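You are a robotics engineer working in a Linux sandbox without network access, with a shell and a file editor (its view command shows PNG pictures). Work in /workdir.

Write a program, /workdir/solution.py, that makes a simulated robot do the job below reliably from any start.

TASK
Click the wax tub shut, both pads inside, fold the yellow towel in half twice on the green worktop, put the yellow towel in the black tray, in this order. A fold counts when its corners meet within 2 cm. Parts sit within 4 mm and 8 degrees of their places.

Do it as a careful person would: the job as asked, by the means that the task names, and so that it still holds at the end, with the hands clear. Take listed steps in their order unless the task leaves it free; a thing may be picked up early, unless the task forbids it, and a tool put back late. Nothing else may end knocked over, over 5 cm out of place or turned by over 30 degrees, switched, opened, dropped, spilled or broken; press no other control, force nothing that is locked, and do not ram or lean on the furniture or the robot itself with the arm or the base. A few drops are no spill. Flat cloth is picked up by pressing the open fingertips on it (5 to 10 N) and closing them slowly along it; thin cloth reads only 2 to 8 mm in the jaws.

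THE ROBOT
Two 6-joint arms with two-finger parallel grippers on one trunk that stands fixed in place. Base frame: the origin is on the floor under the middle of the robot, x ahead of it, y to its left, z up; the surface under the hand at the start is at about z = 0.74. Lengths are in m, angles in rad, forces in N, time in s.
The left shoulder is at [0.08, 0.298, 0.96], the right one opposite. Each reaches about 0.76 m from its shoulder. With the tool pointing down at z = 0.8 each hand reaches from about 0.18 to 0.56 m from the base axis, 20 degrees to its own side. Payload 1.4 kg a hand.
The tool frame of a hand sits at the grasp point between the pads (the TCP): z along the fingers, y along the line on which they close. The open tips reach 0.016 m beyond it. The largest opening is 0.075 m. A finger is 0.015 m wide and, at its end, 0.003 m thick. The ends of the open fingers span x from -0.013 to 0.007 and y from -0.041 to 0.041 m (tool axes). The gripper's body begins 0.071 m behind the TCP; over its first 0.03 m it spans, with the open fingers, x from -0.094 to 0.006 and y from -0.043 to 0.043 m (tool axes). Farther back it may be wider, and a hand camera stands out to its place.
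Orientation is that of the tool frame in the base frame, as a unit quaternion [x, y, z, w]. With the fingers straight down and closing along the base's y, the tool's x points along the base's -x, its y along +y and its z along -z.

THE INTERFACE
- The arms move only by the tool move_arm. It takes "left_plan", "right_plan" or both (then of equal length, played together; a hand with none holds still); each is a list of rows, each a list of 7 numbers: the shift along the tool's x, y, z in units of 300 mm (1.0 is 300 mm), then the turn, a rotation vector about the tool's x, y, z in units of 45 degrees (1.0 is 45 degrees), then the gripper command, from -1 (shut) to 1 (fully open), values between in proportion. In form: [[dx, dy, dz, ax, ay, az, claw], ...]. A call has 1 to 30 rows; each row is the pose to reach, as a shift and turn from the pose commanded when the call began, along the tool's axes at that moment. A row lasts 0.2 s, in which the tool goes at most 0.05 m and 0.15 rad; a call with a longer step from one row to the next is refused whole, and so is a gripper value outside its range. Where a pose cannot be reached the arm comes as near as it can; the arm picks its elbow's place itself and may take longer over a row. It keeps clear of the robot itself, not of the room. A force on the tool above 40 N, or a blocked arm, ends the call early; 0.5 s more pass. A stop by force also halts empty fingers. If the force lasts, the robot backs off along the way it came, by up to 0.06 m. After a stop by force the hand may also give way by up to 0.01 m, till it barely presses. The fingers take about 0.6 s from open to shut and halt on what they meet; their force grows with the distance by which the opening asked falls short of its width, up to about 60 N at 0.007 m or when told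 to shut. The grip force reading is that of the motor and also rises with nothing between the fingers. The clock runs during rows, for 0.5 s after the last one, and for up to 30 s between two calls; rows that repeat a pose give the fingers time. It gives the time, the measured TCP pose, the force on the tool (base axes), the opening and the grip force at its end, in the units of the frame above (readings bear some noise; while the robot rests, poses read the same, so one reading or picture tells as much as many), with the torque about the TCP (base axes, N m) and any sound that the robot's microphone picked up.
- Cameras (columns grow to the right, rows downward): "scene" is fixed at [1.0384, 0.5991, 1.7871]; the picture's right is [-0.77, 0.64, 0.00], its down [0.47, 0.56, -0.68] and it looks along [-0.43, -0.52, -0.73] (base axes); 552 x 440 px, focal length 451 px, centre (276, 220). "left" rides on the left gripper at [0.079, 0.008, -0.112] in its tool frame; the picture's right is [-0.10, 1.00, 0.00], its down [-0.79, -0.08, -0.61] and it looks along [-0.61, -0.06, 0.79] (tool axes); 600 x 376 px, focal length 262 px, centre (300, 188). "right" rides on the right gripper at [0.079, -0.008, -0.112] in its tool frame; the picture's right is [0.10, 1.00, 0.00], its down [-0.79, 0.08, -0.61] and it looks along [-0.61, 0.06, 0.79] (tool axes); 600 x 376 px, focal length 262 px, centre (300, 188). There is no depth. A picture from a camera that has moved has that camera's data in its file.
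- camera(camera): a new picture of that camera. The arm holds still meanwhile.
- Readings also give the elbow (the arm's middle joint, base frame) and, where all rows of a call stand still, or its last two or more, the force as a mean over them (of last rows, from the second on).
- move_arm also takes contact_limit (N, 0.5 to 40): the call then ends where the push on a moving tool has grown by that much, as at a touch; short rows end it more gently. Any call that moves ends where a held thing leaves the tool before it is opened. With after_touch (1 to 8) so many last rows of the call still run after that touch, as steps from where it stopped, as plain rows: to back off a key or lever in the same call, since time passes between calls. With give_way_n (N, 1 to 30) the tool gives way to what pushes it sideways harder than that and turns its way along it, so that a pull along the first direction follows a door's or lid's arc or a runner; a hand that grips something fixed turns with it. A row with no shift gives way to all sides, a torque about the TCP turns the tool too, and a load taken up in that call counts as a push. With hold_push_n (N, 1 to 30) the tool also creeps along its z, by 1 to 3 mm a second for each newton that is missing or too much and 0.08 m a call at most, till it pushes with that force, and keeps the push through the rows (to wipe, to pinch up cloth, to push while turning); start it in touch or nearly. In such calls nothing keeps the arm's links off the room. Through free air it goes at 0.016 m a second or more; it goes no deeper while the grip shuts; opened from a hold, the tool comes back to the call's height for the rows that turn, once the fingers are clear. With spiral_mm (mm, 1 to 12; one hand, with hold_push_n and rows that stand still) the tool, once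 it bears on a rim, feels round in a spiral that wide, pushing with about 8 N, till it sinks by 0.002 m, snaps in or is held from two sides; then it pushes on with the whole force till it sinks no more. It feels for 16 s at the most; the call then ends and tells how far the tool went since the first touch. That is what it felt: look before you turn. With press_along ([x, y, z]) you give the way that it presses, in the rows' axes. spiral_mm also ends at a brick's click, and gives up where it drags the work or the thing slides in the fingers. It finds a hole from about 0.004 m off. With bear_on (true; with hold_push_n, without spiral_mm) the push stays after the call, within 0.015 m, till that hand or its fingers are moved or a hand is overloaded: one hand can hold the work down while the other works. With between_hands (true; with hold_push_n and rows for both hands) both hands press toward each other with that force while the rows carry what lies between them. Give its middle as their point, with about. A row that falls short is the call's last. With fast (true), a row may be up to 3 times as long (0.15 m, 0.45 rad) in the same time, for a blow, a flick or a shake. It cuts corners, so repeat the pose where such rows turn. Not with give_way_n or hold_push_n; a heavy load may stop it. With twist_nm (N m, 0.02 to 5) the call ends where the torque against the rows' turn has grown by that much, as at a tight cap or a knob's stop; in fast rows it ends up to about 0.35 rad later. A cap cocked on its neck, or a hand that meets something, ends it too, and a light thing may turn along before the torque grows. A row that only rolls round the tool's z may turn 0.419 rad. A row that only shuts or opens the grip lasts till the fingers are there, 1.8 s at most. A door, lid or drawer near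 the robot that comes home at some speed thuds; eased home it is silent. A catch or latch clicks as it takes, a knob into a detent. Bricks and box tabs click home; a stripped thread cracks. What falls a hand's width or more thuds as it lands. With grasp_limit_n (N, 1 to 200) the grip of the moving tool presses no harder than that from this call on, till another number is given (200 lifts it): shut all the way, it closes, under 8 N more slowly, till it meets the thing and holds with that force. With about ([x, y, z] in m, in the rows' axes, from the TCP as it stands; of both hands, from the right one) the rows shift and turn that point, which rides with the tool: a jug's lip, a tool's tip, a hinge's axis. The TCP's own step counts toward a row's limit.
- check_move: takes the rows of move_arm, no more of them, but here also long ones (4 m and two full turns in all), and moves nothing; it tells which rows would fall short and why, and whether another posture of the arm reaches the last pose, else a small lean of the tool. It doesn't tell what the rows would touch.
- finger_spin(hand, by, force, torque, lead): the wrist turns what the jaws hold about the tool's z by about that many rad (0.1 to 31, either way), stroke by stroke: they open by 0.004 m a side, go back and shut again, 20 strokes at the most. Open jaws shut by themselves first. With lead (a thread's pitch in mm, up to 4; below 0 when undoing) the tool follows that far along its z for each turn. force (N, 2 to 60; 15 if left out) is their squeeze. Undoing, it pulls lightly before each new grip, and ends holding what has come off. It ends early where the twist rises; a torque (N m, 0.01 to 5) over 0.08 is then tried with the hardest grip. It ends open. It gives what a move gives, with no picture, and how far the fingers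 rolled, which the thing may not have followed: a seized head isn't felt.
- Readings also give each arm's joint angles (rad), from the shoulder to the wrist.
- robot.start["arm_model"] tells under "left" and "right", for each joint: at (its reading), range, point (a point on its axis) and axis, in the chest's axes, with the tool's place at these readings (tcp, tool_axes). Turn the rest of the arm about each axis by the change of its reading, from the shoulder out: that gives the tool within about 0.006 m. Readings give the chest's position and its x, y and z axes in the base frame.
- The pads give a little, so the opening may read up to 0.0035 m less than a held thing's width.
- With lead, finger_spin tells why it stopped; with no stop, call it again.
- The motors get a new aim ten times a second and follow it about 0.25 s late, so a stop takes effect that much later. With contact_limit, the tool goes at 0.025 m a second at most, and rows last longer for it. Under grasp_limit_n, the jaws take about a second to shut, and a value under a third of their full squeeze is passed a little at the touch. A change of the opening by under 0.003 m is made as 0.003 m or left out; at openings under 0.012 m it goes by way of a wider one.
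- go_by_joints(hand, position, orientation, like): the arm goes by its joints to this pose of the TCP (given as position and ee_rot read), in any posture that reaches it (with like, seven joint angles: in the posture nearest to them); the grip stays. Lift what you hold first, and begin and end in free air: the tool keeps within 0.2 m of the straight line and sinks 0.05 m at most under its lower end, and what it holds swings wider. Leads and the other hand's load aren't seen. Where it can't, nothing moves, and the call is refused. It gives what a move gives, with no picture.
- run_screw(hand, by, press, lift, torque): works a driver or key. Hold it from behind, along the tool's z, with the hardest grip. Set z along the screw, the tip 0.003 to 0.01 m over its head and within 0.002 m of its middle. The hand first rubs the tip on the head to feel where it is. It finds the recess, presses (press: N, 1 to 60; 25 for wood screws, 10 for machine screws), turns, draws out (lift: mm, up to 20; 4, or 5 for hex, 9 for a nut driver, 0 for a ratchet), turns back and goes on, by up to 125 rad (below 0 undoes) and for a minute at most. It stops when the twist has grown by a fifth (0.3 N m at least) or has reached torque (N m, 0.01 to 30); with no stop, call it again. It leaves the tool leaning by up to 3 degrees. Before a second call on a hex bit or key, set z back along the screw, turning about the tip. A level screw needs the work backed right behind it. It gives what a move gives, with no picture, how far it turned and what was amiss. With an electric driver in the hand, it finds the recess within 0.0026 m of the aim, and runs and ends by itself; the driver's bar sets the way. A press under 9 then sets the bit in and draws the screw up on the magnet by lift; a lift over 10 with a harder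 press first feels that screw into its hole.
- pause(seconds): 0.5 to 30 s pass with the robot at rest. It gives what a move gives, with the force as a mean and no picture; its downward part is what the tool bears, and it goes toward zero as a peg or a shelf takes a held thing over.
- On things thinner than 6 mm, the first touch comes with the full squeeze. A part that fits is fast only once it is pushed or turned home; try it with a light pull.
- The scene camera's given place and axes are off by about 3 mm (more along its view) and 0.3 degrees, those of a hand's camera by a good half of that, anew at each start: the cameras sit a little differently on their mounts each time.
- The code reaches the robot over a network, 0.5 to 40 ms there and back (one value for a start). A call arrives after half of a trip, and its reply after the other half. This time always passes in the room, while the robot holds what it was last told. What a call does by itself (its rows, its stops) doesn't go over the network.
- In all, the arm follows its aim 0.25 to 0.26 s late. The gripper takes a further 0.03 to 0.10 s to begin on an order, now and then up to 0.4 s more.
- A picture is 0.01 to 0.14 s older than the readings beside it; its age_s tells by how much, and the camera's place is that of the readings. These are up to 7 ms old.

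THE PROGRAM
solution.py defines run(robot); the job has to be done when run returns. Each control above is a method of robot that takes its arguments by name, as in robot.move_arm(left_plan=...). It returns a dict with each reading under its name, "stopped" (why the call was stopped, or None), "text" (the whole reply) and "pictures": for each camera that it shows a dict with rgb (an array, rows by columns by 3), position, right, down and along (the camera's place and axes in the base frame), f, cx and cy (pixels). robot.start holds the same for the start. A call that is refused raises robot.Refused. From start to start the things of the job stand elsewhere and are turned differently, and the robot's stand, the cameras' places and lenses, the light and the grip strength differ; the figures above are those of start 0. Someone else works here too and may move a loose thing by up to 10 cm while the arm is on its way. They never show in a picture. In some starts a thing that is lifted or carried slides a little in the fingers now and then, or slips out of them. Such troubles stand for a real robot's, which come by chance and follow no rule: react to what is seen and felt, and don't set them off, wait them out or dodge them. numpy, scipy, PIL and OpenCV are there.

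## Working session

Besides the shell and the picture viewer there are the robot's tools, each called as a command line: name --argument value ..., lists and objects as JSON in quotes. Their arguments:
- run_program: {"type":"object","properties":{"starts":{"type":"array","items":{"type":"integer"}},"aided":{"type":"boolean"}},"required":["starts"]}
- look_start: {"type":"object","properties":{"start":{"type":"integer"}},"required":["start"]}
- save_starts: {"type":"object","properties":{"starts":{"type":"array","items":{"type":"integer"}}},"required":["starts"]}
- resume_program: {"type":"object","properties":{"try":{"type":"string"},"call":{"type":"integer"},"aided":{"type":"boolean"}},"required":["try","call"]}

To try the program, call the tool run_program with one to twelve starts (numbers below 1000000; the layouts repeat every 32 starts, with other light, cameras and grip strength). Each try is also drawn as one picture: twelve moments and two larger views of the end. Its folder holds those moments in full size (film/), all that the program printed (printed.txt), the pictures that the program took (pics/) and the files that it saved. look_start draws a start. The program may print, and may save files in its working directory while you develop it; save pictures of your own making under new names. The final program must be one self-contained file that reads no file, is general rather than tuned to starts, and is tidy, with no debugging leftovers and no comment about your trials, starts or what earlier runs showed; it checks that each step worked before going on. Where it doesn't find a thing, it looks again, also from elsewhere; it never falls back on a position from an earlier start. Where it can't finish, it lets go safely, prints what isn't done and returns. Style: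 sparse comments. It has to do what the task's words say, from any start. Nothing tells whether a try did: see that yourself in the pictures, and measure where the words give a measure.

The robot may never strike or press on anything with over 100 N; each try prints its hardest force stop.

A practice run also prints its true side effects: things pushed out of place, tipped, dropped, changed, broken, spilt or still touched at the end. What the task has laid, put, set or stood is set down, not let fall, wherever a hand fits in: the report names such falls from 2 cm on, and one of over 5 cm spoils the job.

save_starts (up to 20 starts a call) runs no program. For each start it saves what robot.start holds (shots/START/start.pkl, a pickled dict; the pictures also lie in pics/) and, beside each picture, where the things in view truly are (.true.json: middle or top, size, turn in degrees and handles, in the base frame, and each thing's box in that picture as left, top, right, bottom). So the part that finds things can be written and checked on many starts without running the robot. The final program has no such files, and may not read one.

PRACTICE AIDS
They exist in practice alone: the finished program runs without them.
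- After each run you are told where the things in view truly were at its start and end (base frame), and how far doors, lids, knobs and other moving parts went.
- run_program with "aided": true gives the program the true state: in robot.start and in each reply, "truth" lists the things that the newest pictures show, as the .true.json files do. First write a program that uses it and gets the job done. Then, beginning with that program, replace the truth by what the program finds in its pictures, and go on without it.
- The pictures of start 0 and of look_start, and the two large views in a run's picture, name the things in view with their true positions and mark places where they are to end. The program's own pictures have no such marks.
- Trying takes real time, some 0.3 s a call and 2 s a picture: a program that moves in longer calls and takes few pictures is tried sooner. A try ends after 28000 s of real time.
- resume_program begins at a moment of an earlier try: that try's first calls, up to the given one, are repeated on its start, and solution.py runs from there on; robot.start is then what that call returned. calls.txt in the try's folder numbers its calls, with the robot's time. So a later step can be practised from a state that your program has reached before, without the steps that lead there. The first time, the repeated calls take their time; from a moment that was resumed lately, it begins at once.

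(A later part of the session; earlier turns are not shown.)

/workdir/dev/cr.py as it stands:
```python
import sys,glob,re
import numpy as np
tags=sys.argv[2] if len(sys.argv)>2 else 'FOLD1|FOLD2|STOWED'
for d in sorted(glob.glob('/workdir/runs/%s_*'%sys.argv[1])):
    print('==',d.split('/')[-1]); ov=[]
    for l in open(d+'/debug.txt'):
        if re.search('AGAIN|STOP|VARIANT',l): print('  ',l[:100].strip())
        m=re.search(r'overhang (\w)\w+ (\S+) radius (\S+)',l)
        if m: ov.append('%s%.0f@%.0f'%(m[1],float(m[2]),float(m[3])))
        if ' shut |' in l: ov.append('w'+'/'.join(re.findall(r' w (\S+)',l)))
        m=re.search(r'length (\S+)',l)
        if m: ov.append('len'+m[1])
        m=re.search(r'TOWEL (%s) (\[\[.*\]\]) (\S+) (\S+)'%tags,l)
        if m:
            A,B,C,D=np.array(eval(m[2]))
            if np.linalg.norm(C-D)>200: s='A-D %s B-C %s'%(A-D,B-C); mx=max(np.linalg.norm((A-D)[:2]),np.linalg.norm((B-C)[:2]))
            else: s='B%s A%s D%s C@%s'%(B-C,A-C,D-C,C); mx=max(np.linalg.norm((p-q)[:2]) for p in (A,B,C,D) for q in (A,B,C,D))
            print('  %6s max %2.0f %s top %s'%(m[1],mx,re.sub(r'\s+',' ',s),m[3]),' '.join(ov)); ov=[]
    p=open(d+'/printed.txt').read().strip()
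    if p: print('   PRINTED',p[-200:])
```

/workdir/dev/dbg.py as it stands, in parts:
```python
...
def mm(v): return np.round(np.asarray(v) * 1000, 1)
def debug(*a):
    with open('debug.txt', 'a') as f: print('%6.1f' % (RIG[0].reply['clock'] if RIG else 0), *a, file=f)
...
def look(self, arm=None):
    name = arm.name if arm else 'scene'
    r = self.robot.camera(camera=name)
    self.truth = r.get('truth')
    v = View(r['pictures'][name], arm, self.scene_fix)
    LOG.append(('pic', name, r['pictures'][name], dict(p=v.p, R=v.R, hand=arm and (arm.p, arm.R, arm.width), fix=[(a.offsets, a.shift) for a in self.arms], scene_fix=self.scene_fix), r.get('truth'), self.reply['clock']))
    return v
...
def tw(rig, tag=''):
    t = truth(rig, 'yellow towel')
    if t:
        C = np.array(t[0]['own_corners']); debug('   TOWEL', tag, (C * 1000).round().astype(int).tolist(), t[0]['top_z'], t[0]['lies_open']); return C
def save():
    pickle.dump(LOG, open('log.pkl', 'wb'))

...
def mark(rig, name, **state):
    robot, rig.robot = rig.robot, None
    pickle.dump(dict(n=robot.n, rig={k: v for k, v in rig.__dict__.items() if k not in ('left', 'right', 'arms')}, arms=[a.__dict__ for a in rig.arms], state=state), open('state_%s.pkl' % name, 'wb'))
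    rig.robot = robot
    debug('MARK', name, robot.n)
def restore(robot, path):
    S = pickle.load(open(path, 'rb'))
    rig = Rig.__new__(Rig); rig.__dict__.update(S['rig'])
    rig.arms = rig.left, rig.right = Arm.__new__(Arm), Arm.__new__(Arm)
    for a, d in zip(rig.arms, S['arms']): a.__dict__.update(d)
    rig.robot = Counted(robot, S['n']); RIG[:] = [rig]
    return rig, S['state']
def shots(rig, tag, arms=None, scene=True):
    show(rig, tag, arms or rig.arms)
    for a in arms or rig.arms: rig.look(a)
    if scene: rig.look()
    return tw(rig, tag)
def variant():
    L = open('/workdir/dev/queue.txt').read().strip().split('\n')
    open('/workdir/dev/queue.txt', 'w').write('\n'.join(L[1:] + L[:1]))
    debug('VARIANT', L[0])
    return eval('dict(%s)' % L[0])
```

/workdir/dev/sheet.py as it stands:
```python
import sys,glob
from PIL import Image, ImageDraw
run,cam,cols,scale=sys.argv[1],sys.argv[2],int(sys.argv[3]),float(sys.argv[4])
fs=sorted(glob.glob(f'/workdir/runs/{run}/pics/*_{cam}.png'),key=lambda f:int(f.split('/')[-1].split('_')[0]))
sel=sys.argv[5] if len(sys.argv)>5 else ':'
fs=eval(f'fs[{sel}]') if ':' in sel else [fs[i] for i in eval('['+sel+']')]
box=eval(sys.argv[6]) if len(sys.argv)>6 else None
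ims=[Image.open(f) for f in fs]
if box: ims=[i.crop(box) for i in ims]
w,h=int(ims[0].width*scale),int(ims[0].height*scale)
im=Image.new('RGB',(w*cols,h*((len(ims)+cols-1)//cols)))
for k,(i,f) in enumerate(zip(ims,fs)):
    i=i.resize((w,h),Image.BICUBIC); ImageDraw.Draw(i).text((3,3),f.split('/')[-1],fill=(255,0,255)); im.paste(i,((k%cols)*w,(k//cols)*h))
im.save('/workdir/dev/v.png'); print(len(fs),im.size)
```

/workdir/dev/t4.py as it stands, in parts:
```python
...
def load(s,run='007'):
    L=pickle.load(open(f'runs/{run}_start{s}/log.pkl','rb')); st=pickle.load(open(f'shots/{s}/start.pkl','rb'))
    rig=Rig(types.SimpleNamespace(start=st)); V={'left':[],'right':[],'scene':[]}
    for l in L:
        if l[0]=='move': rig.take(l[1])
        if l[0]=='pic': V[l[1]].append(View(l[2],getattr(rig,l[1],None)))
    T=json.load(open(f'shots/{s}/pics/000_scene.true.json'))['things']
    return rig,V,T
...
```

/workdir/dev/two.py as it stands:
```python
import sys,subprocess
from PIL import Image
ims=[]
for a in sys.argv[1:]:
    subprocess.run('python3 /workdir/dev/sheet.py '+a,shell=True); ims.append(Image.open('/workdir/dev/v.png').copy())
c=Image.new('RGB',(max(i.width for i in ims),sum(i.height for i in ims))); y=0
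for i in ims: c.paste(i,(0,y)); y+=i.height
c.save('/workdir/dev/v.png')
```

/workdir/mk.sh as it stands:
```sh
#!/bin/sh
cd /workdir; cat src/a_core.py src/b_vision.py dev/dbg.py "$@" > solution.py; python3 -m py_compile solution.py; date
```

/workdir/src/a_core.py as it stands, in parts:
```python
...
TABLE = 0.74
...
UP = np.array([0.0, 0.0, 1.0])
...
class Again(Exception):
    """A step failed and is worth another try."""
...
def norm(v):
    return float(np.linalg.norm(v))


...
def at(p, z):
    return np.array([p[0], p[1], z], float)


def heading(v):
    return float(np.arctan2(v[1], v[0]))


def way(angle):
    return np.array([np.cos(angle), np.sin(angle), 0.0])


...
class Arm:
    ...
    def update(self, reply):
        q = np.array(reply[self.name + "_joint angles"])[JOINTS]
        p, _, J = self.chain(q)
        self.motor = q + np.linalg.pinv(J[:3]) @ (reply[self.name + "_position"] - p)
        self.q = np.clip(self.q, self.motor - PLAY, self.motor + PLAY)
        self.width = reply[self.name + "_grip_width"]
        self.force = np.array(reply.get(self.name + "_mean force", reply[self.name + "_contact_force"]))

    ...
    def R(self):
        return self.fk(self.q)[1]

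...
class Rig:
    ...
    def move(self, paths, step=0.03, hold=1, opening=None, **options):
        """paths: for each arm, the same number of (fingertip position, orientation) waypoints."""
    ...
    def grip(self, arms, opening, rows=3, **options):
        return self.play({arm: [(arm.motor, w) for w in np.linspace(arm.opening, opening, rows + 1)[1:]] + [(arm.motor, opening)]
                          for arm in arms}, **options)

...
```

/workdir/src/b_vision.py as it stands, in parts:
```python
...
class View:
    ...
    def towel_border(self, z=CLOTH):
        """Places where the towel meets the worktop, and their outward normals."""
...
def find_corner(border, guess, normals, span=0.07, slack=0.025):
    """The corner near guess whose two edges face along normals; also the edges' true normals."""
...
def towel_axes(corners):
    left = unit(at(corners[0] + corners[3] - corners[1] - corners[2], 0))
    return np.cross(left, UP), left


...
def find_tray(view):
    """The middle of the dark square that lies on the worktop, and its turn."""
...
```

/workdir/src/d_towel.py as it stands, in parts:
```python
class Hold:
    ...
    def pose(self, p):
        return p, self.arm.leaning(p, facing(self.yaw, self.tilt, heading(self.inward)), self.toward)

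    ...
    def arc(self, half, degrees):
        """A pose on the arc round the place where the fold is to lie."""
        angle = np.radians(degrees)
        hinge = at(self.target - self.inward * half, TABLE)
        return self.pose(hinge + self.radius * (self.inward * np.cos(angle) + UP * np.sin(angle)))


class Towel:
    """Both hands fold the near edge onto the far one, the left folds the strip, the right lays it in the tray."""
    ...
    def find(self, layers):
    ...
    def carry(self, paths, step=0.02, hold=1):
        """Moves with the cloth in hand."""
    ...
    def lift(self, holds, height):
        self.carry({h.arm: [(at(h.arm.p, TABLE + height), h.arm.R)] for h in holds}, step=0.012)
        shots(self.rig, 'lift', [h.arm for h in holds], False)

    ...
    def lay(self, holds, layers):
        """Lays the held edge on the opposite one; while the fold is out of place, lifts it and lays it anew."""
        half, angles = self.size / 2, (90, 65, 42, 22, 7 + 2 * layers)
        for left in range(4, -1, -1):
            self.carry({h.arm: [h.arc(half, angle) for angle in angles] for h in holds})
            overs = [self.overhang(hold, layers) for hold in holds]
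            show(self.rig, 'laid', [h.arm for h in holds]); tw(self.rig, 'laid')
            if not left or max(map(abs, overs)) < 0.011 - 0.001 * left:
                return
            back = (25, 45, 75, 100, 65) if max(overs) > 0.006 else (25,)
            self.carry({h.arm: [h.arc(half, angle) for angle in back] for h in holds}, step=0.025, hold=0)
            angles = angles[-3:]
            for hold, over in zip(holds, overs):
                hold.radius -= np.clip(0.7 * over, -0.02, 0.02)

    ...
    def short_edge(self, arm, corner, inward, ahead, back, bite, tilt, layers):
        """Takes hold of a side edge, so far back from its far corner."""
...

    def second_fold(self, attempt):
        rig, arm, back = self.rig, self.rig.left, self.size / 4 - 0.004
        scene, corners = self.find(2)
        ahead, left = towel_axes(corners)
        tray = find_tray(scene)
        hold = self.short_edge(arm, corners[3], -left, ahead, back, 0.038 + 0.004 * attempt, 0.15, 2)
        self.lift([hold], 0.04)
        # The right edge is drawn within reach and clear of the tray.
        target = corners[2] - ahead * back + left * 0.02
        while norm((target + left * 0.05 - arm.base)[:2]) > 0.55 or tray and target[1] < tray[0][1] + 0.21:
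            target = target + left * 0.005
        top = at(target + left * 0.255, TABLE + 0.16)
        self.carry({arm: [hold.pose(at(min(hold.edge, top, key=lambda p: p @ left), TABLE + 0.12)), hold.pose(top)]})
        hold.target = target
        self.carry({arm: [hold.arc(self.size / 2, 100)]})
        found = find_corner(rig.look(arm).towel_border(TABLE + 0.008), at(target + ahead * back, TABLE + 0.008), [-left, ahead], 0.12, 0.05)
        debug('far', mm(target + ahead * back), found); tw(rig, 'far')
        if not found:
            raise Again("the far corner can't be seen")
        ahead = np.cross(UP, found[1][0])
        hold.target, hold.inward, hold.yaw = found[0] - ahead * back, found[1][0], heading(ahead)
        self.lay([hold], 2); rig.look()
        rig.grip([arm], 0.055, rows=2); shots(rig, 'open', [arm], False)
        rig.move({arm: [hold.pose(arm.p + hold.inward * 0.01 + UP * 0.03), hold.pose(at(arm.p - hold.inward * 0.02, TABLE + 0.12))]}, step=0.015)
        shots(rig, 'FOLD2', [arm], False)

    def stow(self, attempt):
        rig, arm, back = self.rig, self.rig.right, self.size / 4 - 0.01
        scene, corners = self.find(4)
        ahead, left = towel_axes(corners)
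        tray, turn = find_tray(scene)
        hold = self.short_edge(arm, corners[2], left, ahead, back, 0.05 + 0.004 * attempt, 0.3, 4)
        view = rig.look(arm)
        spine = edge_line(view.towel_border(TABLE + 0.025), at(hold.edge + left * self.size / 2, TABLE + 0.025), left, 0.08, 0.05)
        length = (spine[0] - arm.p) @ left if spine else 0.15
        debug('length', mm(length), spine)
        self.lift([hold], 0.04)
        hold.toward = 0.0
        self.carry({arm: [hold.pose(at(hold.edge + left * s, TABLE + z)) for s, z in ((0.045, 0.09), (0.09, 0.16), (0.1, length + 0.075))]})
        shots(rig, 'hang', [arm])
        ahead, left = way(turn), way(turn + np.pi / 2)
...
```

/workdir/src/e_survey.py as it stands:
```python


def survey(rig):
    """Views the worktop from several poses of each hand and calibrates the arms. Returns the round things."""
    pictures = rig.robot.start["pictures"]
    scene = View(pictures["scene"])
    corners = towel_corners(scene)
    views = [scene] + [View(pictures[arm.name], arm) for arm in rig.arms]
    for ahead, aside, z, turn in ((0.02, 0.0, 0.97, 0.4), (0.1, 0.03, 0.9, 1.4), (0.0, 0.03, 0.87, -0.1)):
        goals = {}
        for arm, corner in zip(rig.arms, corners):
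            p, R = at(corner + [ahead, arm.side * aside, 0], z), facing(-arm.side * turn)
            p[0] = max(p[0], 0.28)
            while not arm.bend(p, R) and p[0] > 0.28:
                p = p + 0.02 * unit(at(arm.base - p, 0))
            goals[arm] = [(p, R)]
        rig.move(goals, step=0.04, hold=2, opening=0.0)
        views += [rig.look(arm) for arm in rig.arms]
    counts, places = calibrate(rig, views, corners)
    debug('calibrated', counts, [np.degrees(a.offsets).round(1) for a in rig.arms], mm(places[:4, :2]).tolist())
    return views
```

View /workdir/dev/v.png

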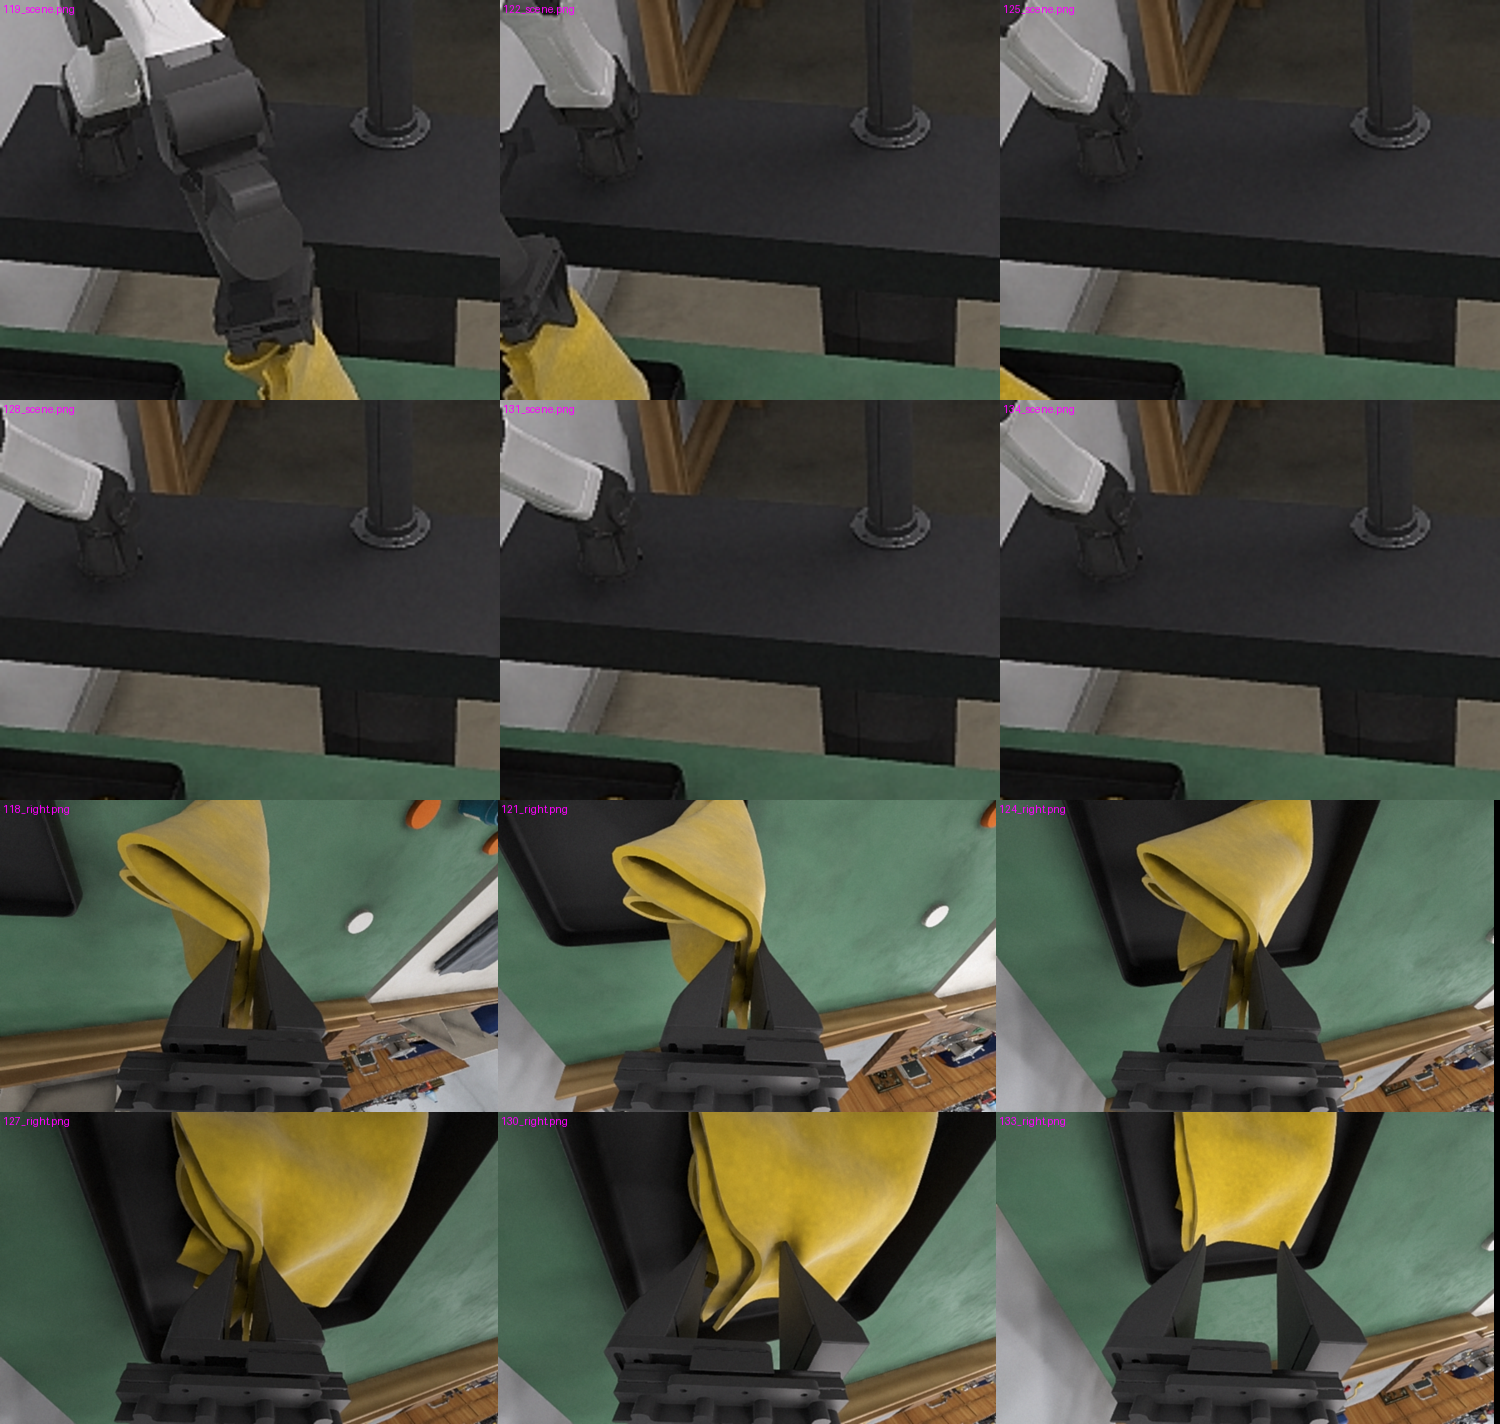

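```bash
cd /workdir && for s in 22 4 1; do echo == $s; sed -n '/MARK folded /,/MARK folded2/p' runs/024_start$s/debug.txt | grep -v "TOWEL  \|approach\|pressed" | cut -c1-170; ls runs/024_start$s/pics | grep left.png | tr '\n' ' '; done
```

```text
== 22
  45.8 MARK folded 47
  49.9 find [[297.8, 169.8], [347.2, -184.9], [529.3, -162.3], [478.2, 191.7]]
  64.9 shut | l tip [394.4 158.7 748.8] F [-2.   0.7  3.8] w 6.0 g 40
  66.2 lift | l tip [393.3 158.6 776.9] F [-0.8 -0.6 -0.7] w 5.9 g 39
  66.2    TOWEL lift [[471, 188, 779], [526, -146, 757], [525, -152, 744], [459, 199, 753]] 0.8 0.49
  69.9 far [ 524.4 -127.6  748. ] (array([ 0.5298, -0.1382,  0.748 ]), [array([ 0.1456, -0.9893,  0.    ]), array([0.9841, 0.1777, 0.    ])])
  69.9    TOWEL far [[489, 89, 881], [523, -129, 757], [522, -135, 744], [465, 113, 857]] 0.897 0.34
  73.6 overhang left -12.4 radius 140.0 far [ 445.9 -151.9  749. ] fold [418.9  31.3 757. ] skew -0.1
  73.6 laid | l tip [ 433.9 -103.3  766.6] F [-5.6  5.6  3.6] w 5.9 g 40
  73.6    TOWEL laid [[517, -90, 788], [523, -130, 758], [522, -136, 745], [494, -57, 788]] 0.795 0.26
  77.0 overhang left -50.7 radius 148.6 far [ 449.9 -179.   749. ] fold [420.1  23.2 757. ] skew -2.0
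  77.0 laid | l tip [ 436.8 -113.5  766.5] F [0.5 0.5 3.4] w 5.9 g 39
  77.0    TOWEL laid [[518, -96, 788], [522, -129, 760], [522, -136, 746], [495, -67, 785]] 0.799 0.25
  80.8 overhang None None
  80.8 laid | l tip [ 444.  -161.8  766.2] F [-5.2  5.4  2.3] w 5.9 g 39
  80.8    TOWEL laid [[528, -138, 784], [527, -133, 748], [524, -137, 743], [507, -113, 782]] 0.797 0.25
  82.2 open | l tip [ 447.9 -173.   775.4] F [ 0.3 -0.1  1.9] w 55.3 g 0
  82.2    TOWEL open [[539, -183, 746], [527, -131, 749], [523, -136, 743], [507, -108, 777]] 0.779 0.29
  84.7 FOLD2 | l tip [ 444.4 -153.8  857.6] F [-0.6  0.3 -2.4] w 55.4 g 0
  84.7    TOWEL FOLD2 [[541, -183, 744], [528, -131, 749], [524, -135, 743], [542, -174, 749]] 0.768 0.3
  84.7 MARK folded2 79
000_left.png 002_left.png 006_left.png 009_left.png 015_left.png 019_left.png 027_left.png 031_left.png 037_left.png 042_left.png 045_left.png 049_left.png 053_left.png 059_left.png 061_left.png 068_left.png 073_left.png 077_left.png 079_left.png 083_left.png 086_left.png 089_left.png 091_left.png == 4
  75.9 MARK folded 67
  79.9 find [[301.1, 12.7], [352.9, -350.6], [534.2, -325.6], [474.9, 35.6]]
  97.2 shut | l tip [395.5  -3.5 746.1] F [-0.2 -0.1  4.1] w 5.0 g 36
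  98.5 lift | l tip [395.6  -3.8 777.4] F [-1.1  0.3 -1.7] w 4.8 g 35
  98.5    TOWEL lift [[470, 31, 756], [525, -319, 754], [531, -313, 744], [456, 35, 743]] 0.795 0.49
 102.4 far [ 507.7 -152.7  748. ] (array([ 0.5   , -0.1743,  0.748 ]), [array([ 0.0806, -0.9967,  0.    ]), array([0.9952, 0.0981, 0.    ])])
 102.4    TOWEL far [[464, 75, 861], [496, -167, 754], [503, -163, 744], [414, 89, 843]] 0.896 0.35
 106.0 overhang (array([ 0.4152, -0.1807,  0.749 ]), array([ 0.0589, -0.9983,  0.    ])) None
 106.0 laid | l tip [ 408.5 -133.   761.8] F [-0.6  0.7  3.8] w 4.8 g 35
 106.0    TOWEL laid [[497, -145, 775], [497, -167, 754], [503, -163, 744], [431, -70, 766]] 0.803 0.26
 107.5 open | l tip [ 411.3 -143.6  767.2] F [ 0.2 -0.2  3.2] w 54.2 g 0
 107.5    TOWEL open [[500, -146, 765], [496, -162, 754], [503, -158, 744], [433, -63, 766]] 0.781 0.26
 109.9 FOLD2 | l tip [ 411.2 -124.1  859.9] F [ 4.8 -3.9 -0.4] w 54.5 g 0
 109.9    TOWEL FOLD2 [[502, -146, 763], [498, -162, 754], [505, -158, 744], [432, -68, 764]] 0.775 0.26
 109.9 MARK folded2 94
000_left.png 002_left.png 006_left.png 009_left.png 015_left.png 019_left.png 027_left.png 032_left.png 036_left.png 042_left.png 047_left.png 050_left.png 055_left.png 060_left.png 064_left.png 069_left.png 072_left.png 077_left.png 083_left.png 086_left.png 094_left.png 099_left.png 103_left.png 105_left.png 108_left.png 110_left.png == 1
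  45.2 MARK folded 47
  49.2 find [[330.4, 168.1], [383.3, -187.0], [567.9, -154.8], [512.6, 198.6]]
  62.4 shut | l tip [434.6 162.3 747.5] F [1.1 0.9 3.7] w 6.5 g 32
  64.2 lift | l tip [434.  162.1 778.7] F [ 0.4 -0.3 -2.8] w 5.1 g 53
  64.2    TOWEL lift [[498, 199, 762], [572, -142, 756], [568, -145, 745], [481, 198, 761]] 0.799 0.48
  67.9 far [ 559.6 -100.5  748. ] (array([ 0.5682, -0.113 ,  0.748 ]), [array([ 0.1823, -0.9833,  0.    ]), array([0.9764, 0.2159, 0.    ])])
  67.9    TOWEL far [[512, 122, 870], [566, -102, 756], [563, -106, 745], [472, 131, 863]] 0.898 0.34
  71.7 overhang left -11.9 radius 140.0 far [ 485.6 -133.6  749. ] fold [451.9  48.2 757. ] skew 2.0
  71.7 laid | l tip [476.1 -84.  767.4] F [-6.6  5.4  3.3] w 5.1 g 54
  71.7    TOWEL laid [[558, -78, 785], [572, -103, 756], [568, -107, 744], [502, -43, 780]] 0.804 0.26
  75.5 overhang left 11.5 radius 148.4 far [ 485.7 -134.3  749. ] fold [454.2  36.  757. ] skew 1.7
  75.5 laid | l tip [481.  -99.1 770.3] F [-6.1  4.   4. ] w 5.1 g 54
  75.5    TOWEL laid [[564, -91, 783], [572, -103, 757], [568, -107, 744], [509, -53, 771]] 0.8 0.24
  81.9 overhang left -15.9 radius 140.3 far [ 486.2 -136.7  749. ] fold [452.1  47.1 757. ] skew -0.4
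  81.9 laid | l tip [475.6 -86.  766.9] F [0.9 0.7 3.7] w 4.9 g 54
  81.9    TOWEL laid [[557, -77, 784], [574, -104, 756], [570, -108, 744], [499, -37, 776]] 0.804 0.25
  85.7 overhang left 10.0 radius 151.4 far [ 486.5 -138.3  749. ] fold [454.8  32.7 757. ] skew 0.9
  85.7 laid | l tip [ 481.  -103.4  767.8] F [-5.   4.6  2.9] w 4.9 g 54
  85.7    TOWEL laid [[564, -96, 783], [574, -104, 756], [571, -108, 744], [514, -55, 777]] 0.805 0.24
  92.3 overhang left -9.1 radius 144.4 far [ 487.7 -144.8  749. ] fold [454.2  35.7 757. ] skew 0.4
  92.3 laid | l tip [476.5 -95.3 767.5] F [-6.9  4.2  2.5] w 4.6 g 54
  92.3    TOWEL laid [[557, -92, 782], [578, -108, 756], [575, -111, 744], [508, -47, 779]] 0.806 0.25
  93.7 open | l tip [ 482.8 -105.8  776.8] F [-0.1 -0.2  2.6] w 54.3 g 0
  93.7    TOWEL open [[564, -110, 762], [578, -107, 756], [575, -111, 744], [508, -39, 770]] 0.787 0.25
  96.3 FOLD2 | l tip [480.1 -85.4 857.8] F [-1.3 -0.7 -2.3] w 54.5 g 0
  96.3    TOWEL FOLD2 [[566, -110, 761], [578, -107, 756], [575, -111, 743], [545, -98, 782]] 0.784 0.26
  96.3 MARK folded2 83
000_left.png 002_left.png 005_left.png 009_left.png 014_left.png 018_left.png 026_left.png 032_left.png 037_left.png 040_left.png 045_left.png 048_left.png 052_left.png 058_left.png 060_left.png 065_left.png 070_left.png 074_left.png 077_left.png 080_left.png 084_left.png 088_left.png 092_left.png 095_left.png 097_left.png 101_left.png 
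```

```bash
cd /workdir && python3 dev/two.py "024_start22 left 4 0.66 '14,15,16,17,18,19,20,22'" "024_start4 left 4 0.66 '20,21,22,23'" "024_start1 left 4 0.66 '15,16,17,18'"
```

```text
8 (1584, 496)
4 (1584, 248)
4 (1584, 248)
```

View /workdir/dev/v.png

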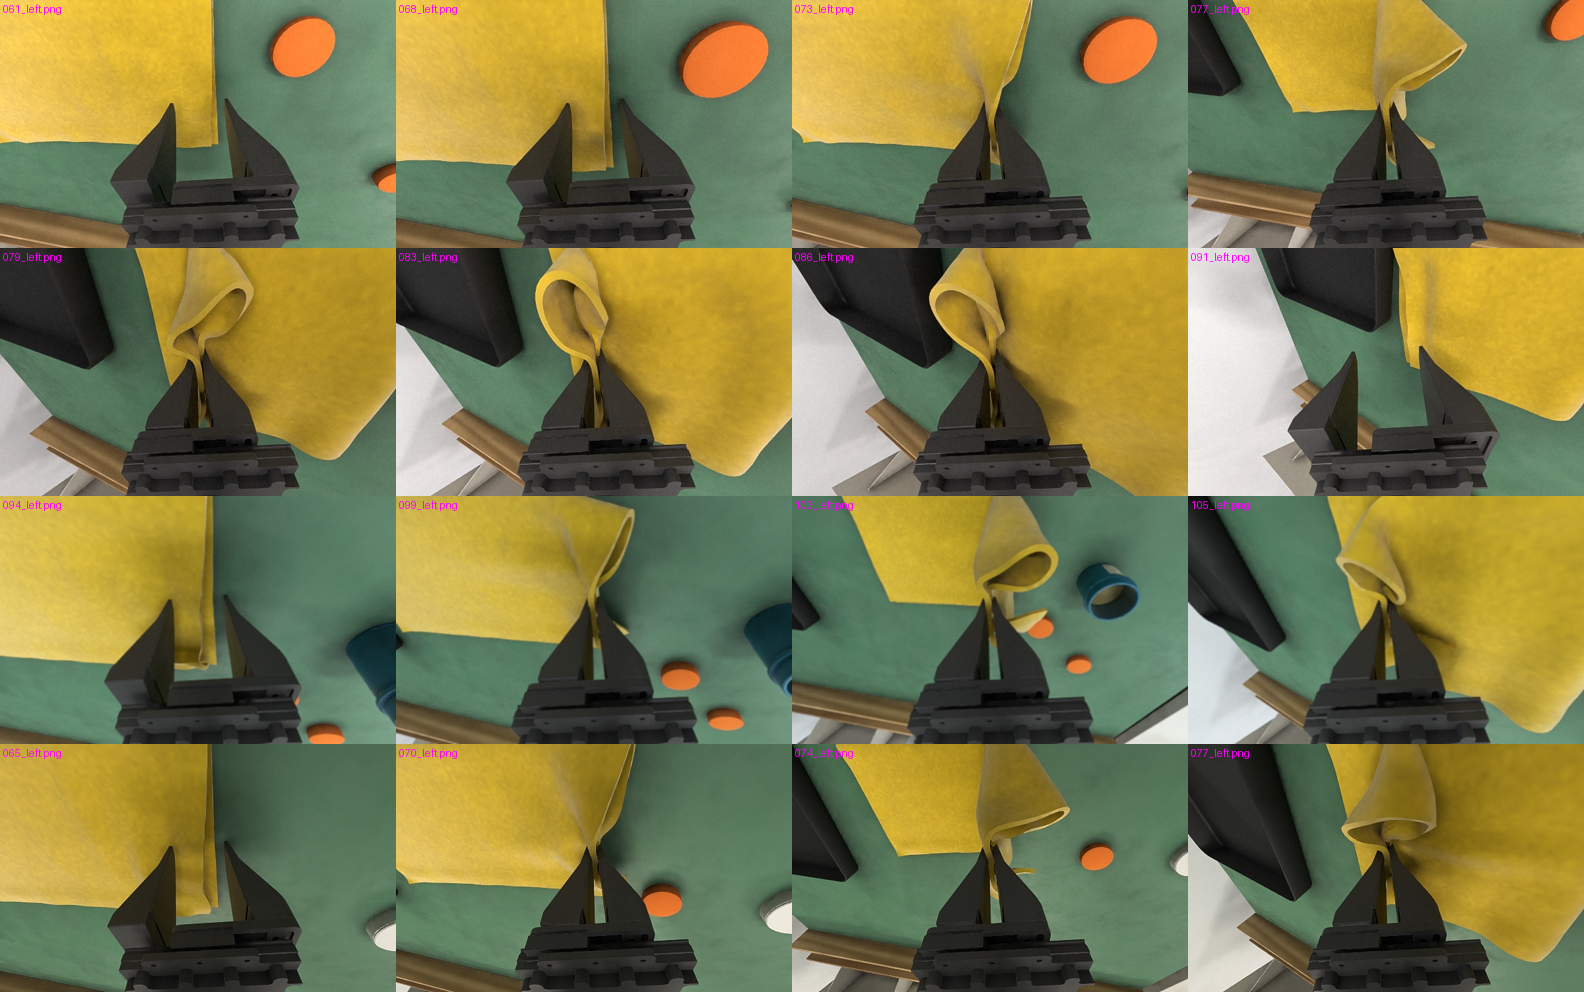

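```bash
cd /workdir && cp src/d_towel.py dev/d_towel_v1.py && python3 - <<'E'
s=open('src/d_towel.py').read()
i=s.index('    def second_fold(')
s=s[:i]+'''    def second_fold(self, attempt):
        rig, arm, back = self.rig, self.rig.right, P.get('back', 0.085)
        scene, corners = self.find(2)
        ahead, left = towel_axes(corners)
        tray, turn = find_tray(scene)
        hold = self.short_edge(arm, corners[2], left, ahead, back, P.get('bite', 0.038) + 0.004 * attempt, P.get('tilt', 0.1), 2)
        self.lift([hold], 0.04)
        # The left edge is drawn within reach, as far as leaves the fold clear of the tray.
        target = corners[3] - ahead * back - left * 0.02
        wall = tray + way(turn + np.pi / 2) * 0.13
        while norm((target - arm.base)[:2]) > 0.42 and (target - wall) @ way(turn + np.pi / 2) > self.size / 2 + 0.075:
            target = target - left * 0.005
        top = at(target - left * 0.255, TABLE + 0.16)
        self.carry({arm: [hold.pose(at(max(hold.edge, top, key=lambda p: p @ left), TABLE + 0.12)), hold.pose(top)]})
        hold.target = target
        self.carry({arm: [hold.arc(self.size / 2, 100)]})
        found = find_corner(rig.look(arm).towel_border(TABLE + 0.008), at(target + ahead * back, TABLE + 0.008), [left, ahead], 0.12, 0.05)
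        debug('far', mm(target + ahead * back), found); tw(rig, 'far')
        if not found:
            raise Again("the far corner can't be seen")
        ahead = np.cross(found[1][0], UP)
        hold.target, hold.inward, hold.yaw = found[0] - ahead * back, found[1][0], heading(ahead)
        hold.tilt, hold.radius = -P.get('lean', 0.0), P.get('radius', 0.14)
        self.lay([hold], 2); rig.look()
        debug('lean', np.degrees(np.arcsin(arm.R[:, 2] @ hold.inward)))
        rig.grip([arm], 0.055, rows=2); shots(rig, 'open', [arm], False)
        rig.move({arm: [hold.pose(arm.p + hold.inward * 0.01 + UP * 0.03), hold.pose(at(arm.p - hold.inward * 0.02, TABLE + 0.12))]}, step=0.015)
        shots(rig, 'FOLD2', [arm], False)

    def stow(self, attempt):
        rig, arm, back = self.rig, self.rig.right, self.size / 4
        scene, corners = self.find(4)
        ahead, left = towel_axes(corners)
        tray, turn = find_tray(scene)
        hold = self.short_edge(arm, corners[2], left, ahead, back, P.get('bite4', 0.04) + 0.004 * attempt, P.get('tilt4', 0.35), 4)
        self.lift([hold], 0.04)
        self.carry({arm: [hold.pose(at(hold.edge + left * 0.03, TABLE + 0.1))]}, step=0.012)
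        hold.yaw, hold.inward, hold.toward = turn, way(turn + np.pi / 2), 0.0
        wall = tray + hold.inward * 0.124
        # The free edges trail over the rim, so that none of them folds under.
        path = [hold.pose(wall - hold.inward * s + UP * z) for s, z in P.get('path', ((0.0, 0.14), (0.07, 0.16), (0.12, 0.15), (0.16, 0.1), (0.19, 0.035)))]
        self.carry({arm: path[:2]}, step=0.015); shots(rig, 'over', [arm])
        self.carry({arm: path[2:4]}, step=0.015); shots(rig, 'mid', [arm])
        self.carry({arm: path[4:]}, step=0.015); shots(rig, 'down', [arm])
        rig.grip([arm], 0.035, rows=4); shots(rig, 'open', [arm])
        rig.move({arm: [hold.pose(at(arm.p, TABLE + 0.14))]}, step=0.015); shots(rig, 'STOWED', [arm])
'''
s=s.replace("            if not left or max(map(abs, overs))","            if not left or layers == 2 and P.get('once', 1) or max(map(abs, overs))")
open('src/d_towel.py','w').write(s)
E
cat >> dev/dbg.py <<'E'
def restore_any(robot):
    import glob
    for path in sorted(glob.glob('/workdir/runs/*/state_*.pkl'))[::-1]:
        r = pickle.load(open(path, 'rb'))['rig']['reply']
        if abs(r['clock'] - robot.start['clock']) < 0.35 and norm(np.array(r['right_position']) - robot.start['right_position']) < 0.002:
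            rig, state = restore(robot, path)
            debug('RESTORED', path)
            return rig, path
    raise RuntimeError('no state')
E
cat > dev/f6.py <<'E'

P = {}
def run(robot):
    rig, path = restore_any(robot); P.update(variant())
    try:
        towel = Towel(rig, 0.356)
        if 'folded2' not in path:
            towel.second_fold(0); mark(rig, 'folded2')
        if P.get('stow', 1): towel.stow(0)
    except (Again, Trouble) as e:
        debug('AGAIN', e); shots(rig, 'end')
    finally:
        save()
E
python3 - <<'E'
s=open('/workdir/dev/cr.py').read()
s=s.replace("else: s='B%s A%s D%s C@%s'%(B-C,A-C,D-C,C)","else: s='A%s B%s C%s D@%s'%(A-D,B-D,C-D,D)")
s=s.replace("for d in sorted(glob.glob('/workdir/runs/%s_*'%sys.argv[1])):","for d in sorted(sum([glob.glob('/workdir/runs/%s_*'%a) for a in sys.argv[1].split(',')],[])):")
s=s.replace("        m=re.search(r'length","        m=re.search(r' lean (\\S+)',l)\n        if m: ov.append('lean%.0f'%float(m[1]))\n        m=re.search(r'length")
open('/workdir/dev/cr.py','w').write(s)
E
printf 'back=.085,lean=0\nback=.05,lean=0\nback=.085,lean=.45\nback=.05,lean=.45\n' > dev/queue.txt; ./mk.sh src/d_towel.py src/e_survey.py dev/f6.py; grep MARK runs/024_*/debug.txt | grep -v folded2
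```

```text
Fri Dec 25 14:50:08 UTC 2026
runs/024_start1/debug.txt:  45.2 MARK folded 47
runs/024_start12/debug.txt:  71.5 MARK folded 57
runs/024_start19/debug.txt:  59.2 MARK folded 48
runs/024_start22/debug.txt:  45.8 MARK folded 47
runs/024_start26/debug.txt:  45.4 MARK folded 43
runs/024_start4/debug.txt:  75.9 MARK folded 67
```

resume_program --try "024_start22" --call 47 --aided true

```text
start 22: the program ran to its end; ended at 122 s after 59 calls; force stops 0; side effects: none; picture: runs/025_start22/film.png
truly, at the start (base frame, m): wax tub middle [0.308, 0.513, 0.772], turned -179.0 degrees; wax pad middle [0.348, 0.246, 0.748], turned 36.0 degrees; wax pad middle [0.491, 0.424, 0.748], turned 131.0 degrees; tub lid middle [0.335, 0.374, 0.747], turned -47.0 degrees; yellow towel middle [0.431, 0.003, 0.744], its own corners [[0.233, 0.148, 0.744], [0.276, -0.192, 0.743], [0.631, -0.151, 0.745], [0.584, 0.202, 0.744]], 98% lying open; green worktop top [0.502, 0.0, 0.74], turned -90.0 degrees; black tray top [0.36, -0.35, 0.744], turned -90.0 degrees; black tray middle [0.36, -0.35, 0.76], turned -90.0 degrees
truly, at the end (base frame, m): wax tub middle [0.308, 0.513, 0.772], turned -179.0 degrees; wax pad middle [0.348, 0.246, 0.748], turned 36.0 degrees; wax pad middle [0.491, 0.424, 0.748], turned 131.0 degrees; tub lid middle [0.335, 0.374, 0.747], turned -47.0 degrees; yellow towel middle [0.359, -0.375, 0.756], its own corners [[0.45, -0.303, 0.753], [0.456, -0.3, 0.756], [0.461, -0.336, 0.764], [0.45, -0.294, 0.747]], 26% lying open; green worktop top [0.502, 0.0, 0.74], turned -90.0 degrees; black tray top [0.36, -0.35, 0.744], turned -90.0 degrees; black tray middle [0.36, -0.35, 0.76], turned -90.0 degrees
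```

resume_program --try "024_start22" --call 47 --aided true

```text
start 22: the program ran to its end; ended at 70 s after 20 calls; force stops 0; side effects: wax towel is still touched; picture: runs/026_start22/film.png
truly, at the start (base frame, m): wax tub middle [0.308, 0.513, 0.772], turned -179.0 degrees; wax pad middle [0.348, 0.246, 0.748], turned 36.0 degrees; wax pad middle [0.491, 0.424, 0.748], turned 131.0 degrees; tub lid middle [0.335, 0.374, 0.747], turned -47.0 degrees; yellow towel middle [0.431, 0.003, 0.744], its own corners [[0.233, 0.148, 0.744], [0.276, -0.192, 0.743], [0.631, -0.151, 0.745], [0.584, 0.202, 0.744]], 98% lying open; green worktop top [0.502, 0.0, 0.74], turned -90.0 degrees; black tray top [0.36, -0.35, 0.744], turned -90.0 degrees; black tray middle [0.36, -0.35, 0.76], turned -90.0 degrees
truly, at the end (base frame, m): wax tub middle [0.308, 0.513, 0.772], turned -179.0 degrees; wax pad middle [0.348, 0.246, 0.748], turned 36.0 degrees; wax pad middle [0.491, 0.424, 0.748], turned 131.0 degrees; tub lid middle [0.335, 0.374, 0.747], turned -47.0 degrees; yellow towel middle [0.42, -0.002, 0.751], its own corners [[0.481, 0.175, 0.749], [0.513, -0.146, 0.795], [0.515, -0.137, 0.779], [0.481, 0.184, 0.743]], 48% lying open; green worktop top [0.502, 0.0, 0.74], turned -90.0 degrees; black tray top [0.36, -0.35, 0.744], turned -90.0 degrees; black tray middle [0.36, -0.35, 0.76], turned -90.0 degrees
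```

resume_program --try "024_start22" --call 47 --aided true

```text
start 22: the program ran to its end; ended at 116 s after 56 calls; force stops 0; side effects: none; picture: runs/027_start22/film.png
truly, at the start (base frame, m): wax tub middle [0.308, 0.513, 0.772], turned -179.0 degrees; wax pad middle [0.348, 0.246, 0.748], turned 36.0 degrees; wax pad middle [0.491, 0.424, 0.748], turned 131.0 degrees; tub lid middle [0.335, 0.374, 0.747], turned -47.0 degrees; yellow towel middle [0.431, 0.003, 0.744], its own corners [[0.233, 0.148, 0.744], [0.276, -0.192, 0.743], [0.631, -0.151, 0.745], [0.584, 0.202, 0.744]], 98% lying open; green worktop top [0.502, 0.0, 0.74], turned -90.0 degrees; black tray top [0.36, -0.35, 0.744], turned -90.0 degrees; black tray middle [0.36, -0.35, 0.76], turned -90.0 degrees
truly, at the end (base frame, m): wax tub middle [0.308, 0.513, 0.772], turned -179.0 degrees; wax pad middle [0.348, 0.246, 0.748], turned 36.0 degrees; wax pad middle [0.491, 0.424, 0.748], turned 131.0 degrees; tub lid middle [0.335, 0.374, 0.747], turned -47.0 degrees; yellow towel middle [0.355, -0.376, 0.756], its own corners [[0.443, -0.302, 0.753], [0.435, -0.283, 0.747], [0.448, -0.314, 0.764], [0.443, -0.294, 0.748]], 26% lying open; green worktop top [0.502, 0.0, 0.74], turned -90.0 degrees; black tray top [0.36, -0.35, 0.744], turned -90.0 degrees; black tray middle [0.36, -0.35, 0.76], turned -90.0 degrees
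```

resume_program --try "024_start22" --call 47 --aided true

```text
start 22: the program ran to its end; ended at 69 s after 19 calls; force stops 0; side effects: wax towel is still touched; picture: runs/028_start22/film.png
truly, at the start (base frame, m): wax tub middle [0.308, 0.513, 0.772], turned -179.0 degrees; wax pad middle [0.348, 0.246, 0.748], turned 36.0 degrees; wax pad middle [0.491, 0.424, 0.748], turned 131.0 degrees; tub lid middle [0.335, 0.374, 0.747], turned -47.0 degrees; yellow towel middle [0.431, 0.003, 0.744], its own corners [[0.233, 0.148, 0.744], [0.276, -0.192, 0.743], [0.631, -0.151, 0.745], [0.584, 0.202, 0.744]], 98% lying open; green worktop top [0.502, 0.0, 0.74], turned -90.0 degrees; black tray top [0.36, -0.35, 0.744], turned -90.0 degrees; black tray middle [0.36, -0.35, 0.76], turned -90.0 degrees
truly, at the end (base frame, m): wax tub middle [0.308, 0.513, 0.772], turned -179.0 degrees; wax pad middle [0.348, 0.246, 0.748], turned 36.0 degrees; wax pad middle [0.491, 0.424, 0.748], turned 131.0 degrees; tub lid middle [0.335, 0.374, 0.747], turned -47.0 degrees; yellow towel middle [0.42, -0.003, 0.75], its own corners [[0.481, 0.174, 0.749], [0.513, -0.147, 0.795], [0.515, -0.141, 0.777], [0.481, 0.183, 0.743]], 48% lying open; green worktop top [0.502, 0.0, 0.74], turned -90.0 degrees; black tray top [0.36, -0.35, 0.744], turned -90.0 degrees; black tray middle [0.36, -0.35, 0.76], turned -90.0 degrees
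```

```bash
cd /workdir && python3 dev/cr.py 025,026,027,028 'laid|FOLD2|over|STOWED'
```

```text
== 025_start22
   45.8 VARIANT back=.085,lean=0
    laid max 74 A[ 0 -9 6] B[ -1 -61 48] C[ -3 -74 28] D@[515 40 743] top 0.795 w7.8 r8@140
   FOLD2 max 19 A[ 0 -9 6] B[-3 2 5] C[ 0 -17 20] D@[515 37 743] top 0.772 lean6
    over max 33 A[ 1 -6 8] B[ 5 -2 10] C[ 11 -31 37] D@[ 448 -248 750] top 0.924 w8.5
  STOWED max 43 A[ 0 -9 6] B[ 6 -6 9] C[ 11 -42 17] D@[ 450 -294 747] top 0.786 
== 026_start22
   45.8 VARIANT back=.05,lean=0
   69.4 AGAIN a place is out of reach
== 027_start22
   45.8 VARIANT back=.085,lean=.45
    laid max 84 A[ 0 -9 6] B[-20 -74 44] C[-35 -76 55] D@[512 42 743] top 0.8 w7.9 r23@140
   FOLD2 max 25 A[ 0 -9 6] B[-3 9 0] C[ 2 -16 20] D@[513 32 743] top 0.774 lean5
    over max 27 A[-1 -6 7] B[-2 18 0] C[ 0 -9 26] D@[ 438 -274 747] top 0.924 w8.8
  STOWED max 34 A[ 0 -8 5] B[-8 11 -1] C[ 5 -20 16] D@[ 443 -294 748] top 0.776 
== 028_start22
   45.8 VARIANT back=.05,lean=.45
   68.4 AGAIN a place is out of reach
```

```bash
cd /workdir && sed -n '/MARK folded2/,$p' runs/025_start22/debug.txt | cut -c1-150; tail -8 runs/026_start22/debug.txt | cut -c1-200; python3 dev/two.py "025_start22 right 4 0.66 '-12:'" "027_start22 right 4 0.66 '-12:-4'"
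```

```text
  79.4 MARK folded2 73
  82.4 find [[352.7, 8.4], [363.6, -164.4], [553.0, -142.4], [523.2, 46.5]]
  82.4    TOWEL  [[515, 28, 749], [512, 39, 748], [515, 20, 763], [515, 37, 743]] 0.772 0.26
  85.6 approach right [ 464.5 -152.4  756. ] [ 453.5 -149.9  756. ]
  86.9 approach right [ 453.5 -149.9  756. ] [ 454.9 -149.5  756. ]
  94.3 pressed | r tip [ 449.9 -134.8  748.1] F [ 1.   0.2 10.2] w 45.8 g 0
  94.3    TOWEL pressed [[515, 28, 749], [512, 39, 748], [515, 20, 763], [515, 37, 743]] 0.772 0.26
 100.8 shut | r tip [ 446.6 -127.5  752.4] F [-0.3 -1.1  5.5] w 8.5 g 56
 102.2 lift | r tip [ 447.2 -126.8  777.7] F [ 0.5  0.5 -2.2] w 8.3 g 57
 102.2    TOWEL lift [[517, 21, 749], [516, 31, 749], [519, 6, 763], [517, 30, 743]] 0.804 0.24
 108.1 over | r tip [ 356.8 -296.3  895.4] F [-3.8  1.6 -1. ] w 8.3 g 56
 108.1    TOWEL over [[449, -254, 758], [453, -250, 760], [459, -279, 787], [448, -248, 750]] 0.924 0.14
 110.7 mid | r tip [ 354.3 -384.7  836.9] F [0.5 1.  1.8] w 8.3 g 57
 110.7    TOWEL mid [[450, -306, 753], [456, -303, 755], [459, -340, 763], [450, -298, 747]] 0.864 0.18
 112.6 down | r tip [ 355.3 -415.9  773.7] F [-3.   1.8  1.5] w 8.2 g 56
 112.6    TOWEL down [[450, -304, 753], [456, -301, 756], [460, -339, 764], [450, -296, 747]] 0.801 0.22
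 119.2 open | r tip [ 356.  -416.3  773.4] F [-0.9  0.6  0.5] w 34.6 g 0
 119.2    TOWEL open [[451, -304, 753], [456, -301, 756], [461, -338, 764], [451, -296, 747]] 0.797 0.23
 121.6 STOWED | r tip [ 356.2 -416.   876.6] F [ 0.6  0.8 -1.3] w 34.6 g 0
 121.6    TOWEL STOWED [[450, -303, 753], [456, -300, 756], [461, -336, 764], [450, -294, 747]] 0.786 0.26
  62.5 pressed | r tip [ 470.9 -150.5  742.2] F [ 0.9 -0.2  8.2] w 43.7 g 1
  62.5    TOWEL pressed [[477, 183, 749], [527, -156, 758], [524, -163, 744], [477, 192, 743]] 0.758 0.51
  68.1 shut | r tip [ 465.8 -137.5  749.2] F [-0.4  0.2  4.3] w 7.5 g 45
  69.4 lift | r tip [ 463.8 -136.9  776.8] F [ 0.   0.  -1.9] w 7.3 g 43
  69.4    TOWEL lift [[481, 175, 749], [513, -146, 795], [515, -137, 779], [481, 184, 743]] 0.802 0.48
  69.4 AGAIN a place is out of reach
  69.4 end | l tip [286.3 380.4 927.7] F [3.  0.9 0.7] w 35.0 g 0 | r tip [ 463.8 -136.9  776.8] F [ 0.   0.  -1.9] w 7.3 g 43
  69.4    TOWEL end [[481, 175, 749], [513, -146, 795], [515, -137, 779], [481, 184, 743]] 0.802 0.48
12 (1584, 744)
8 (1584, 496)
```

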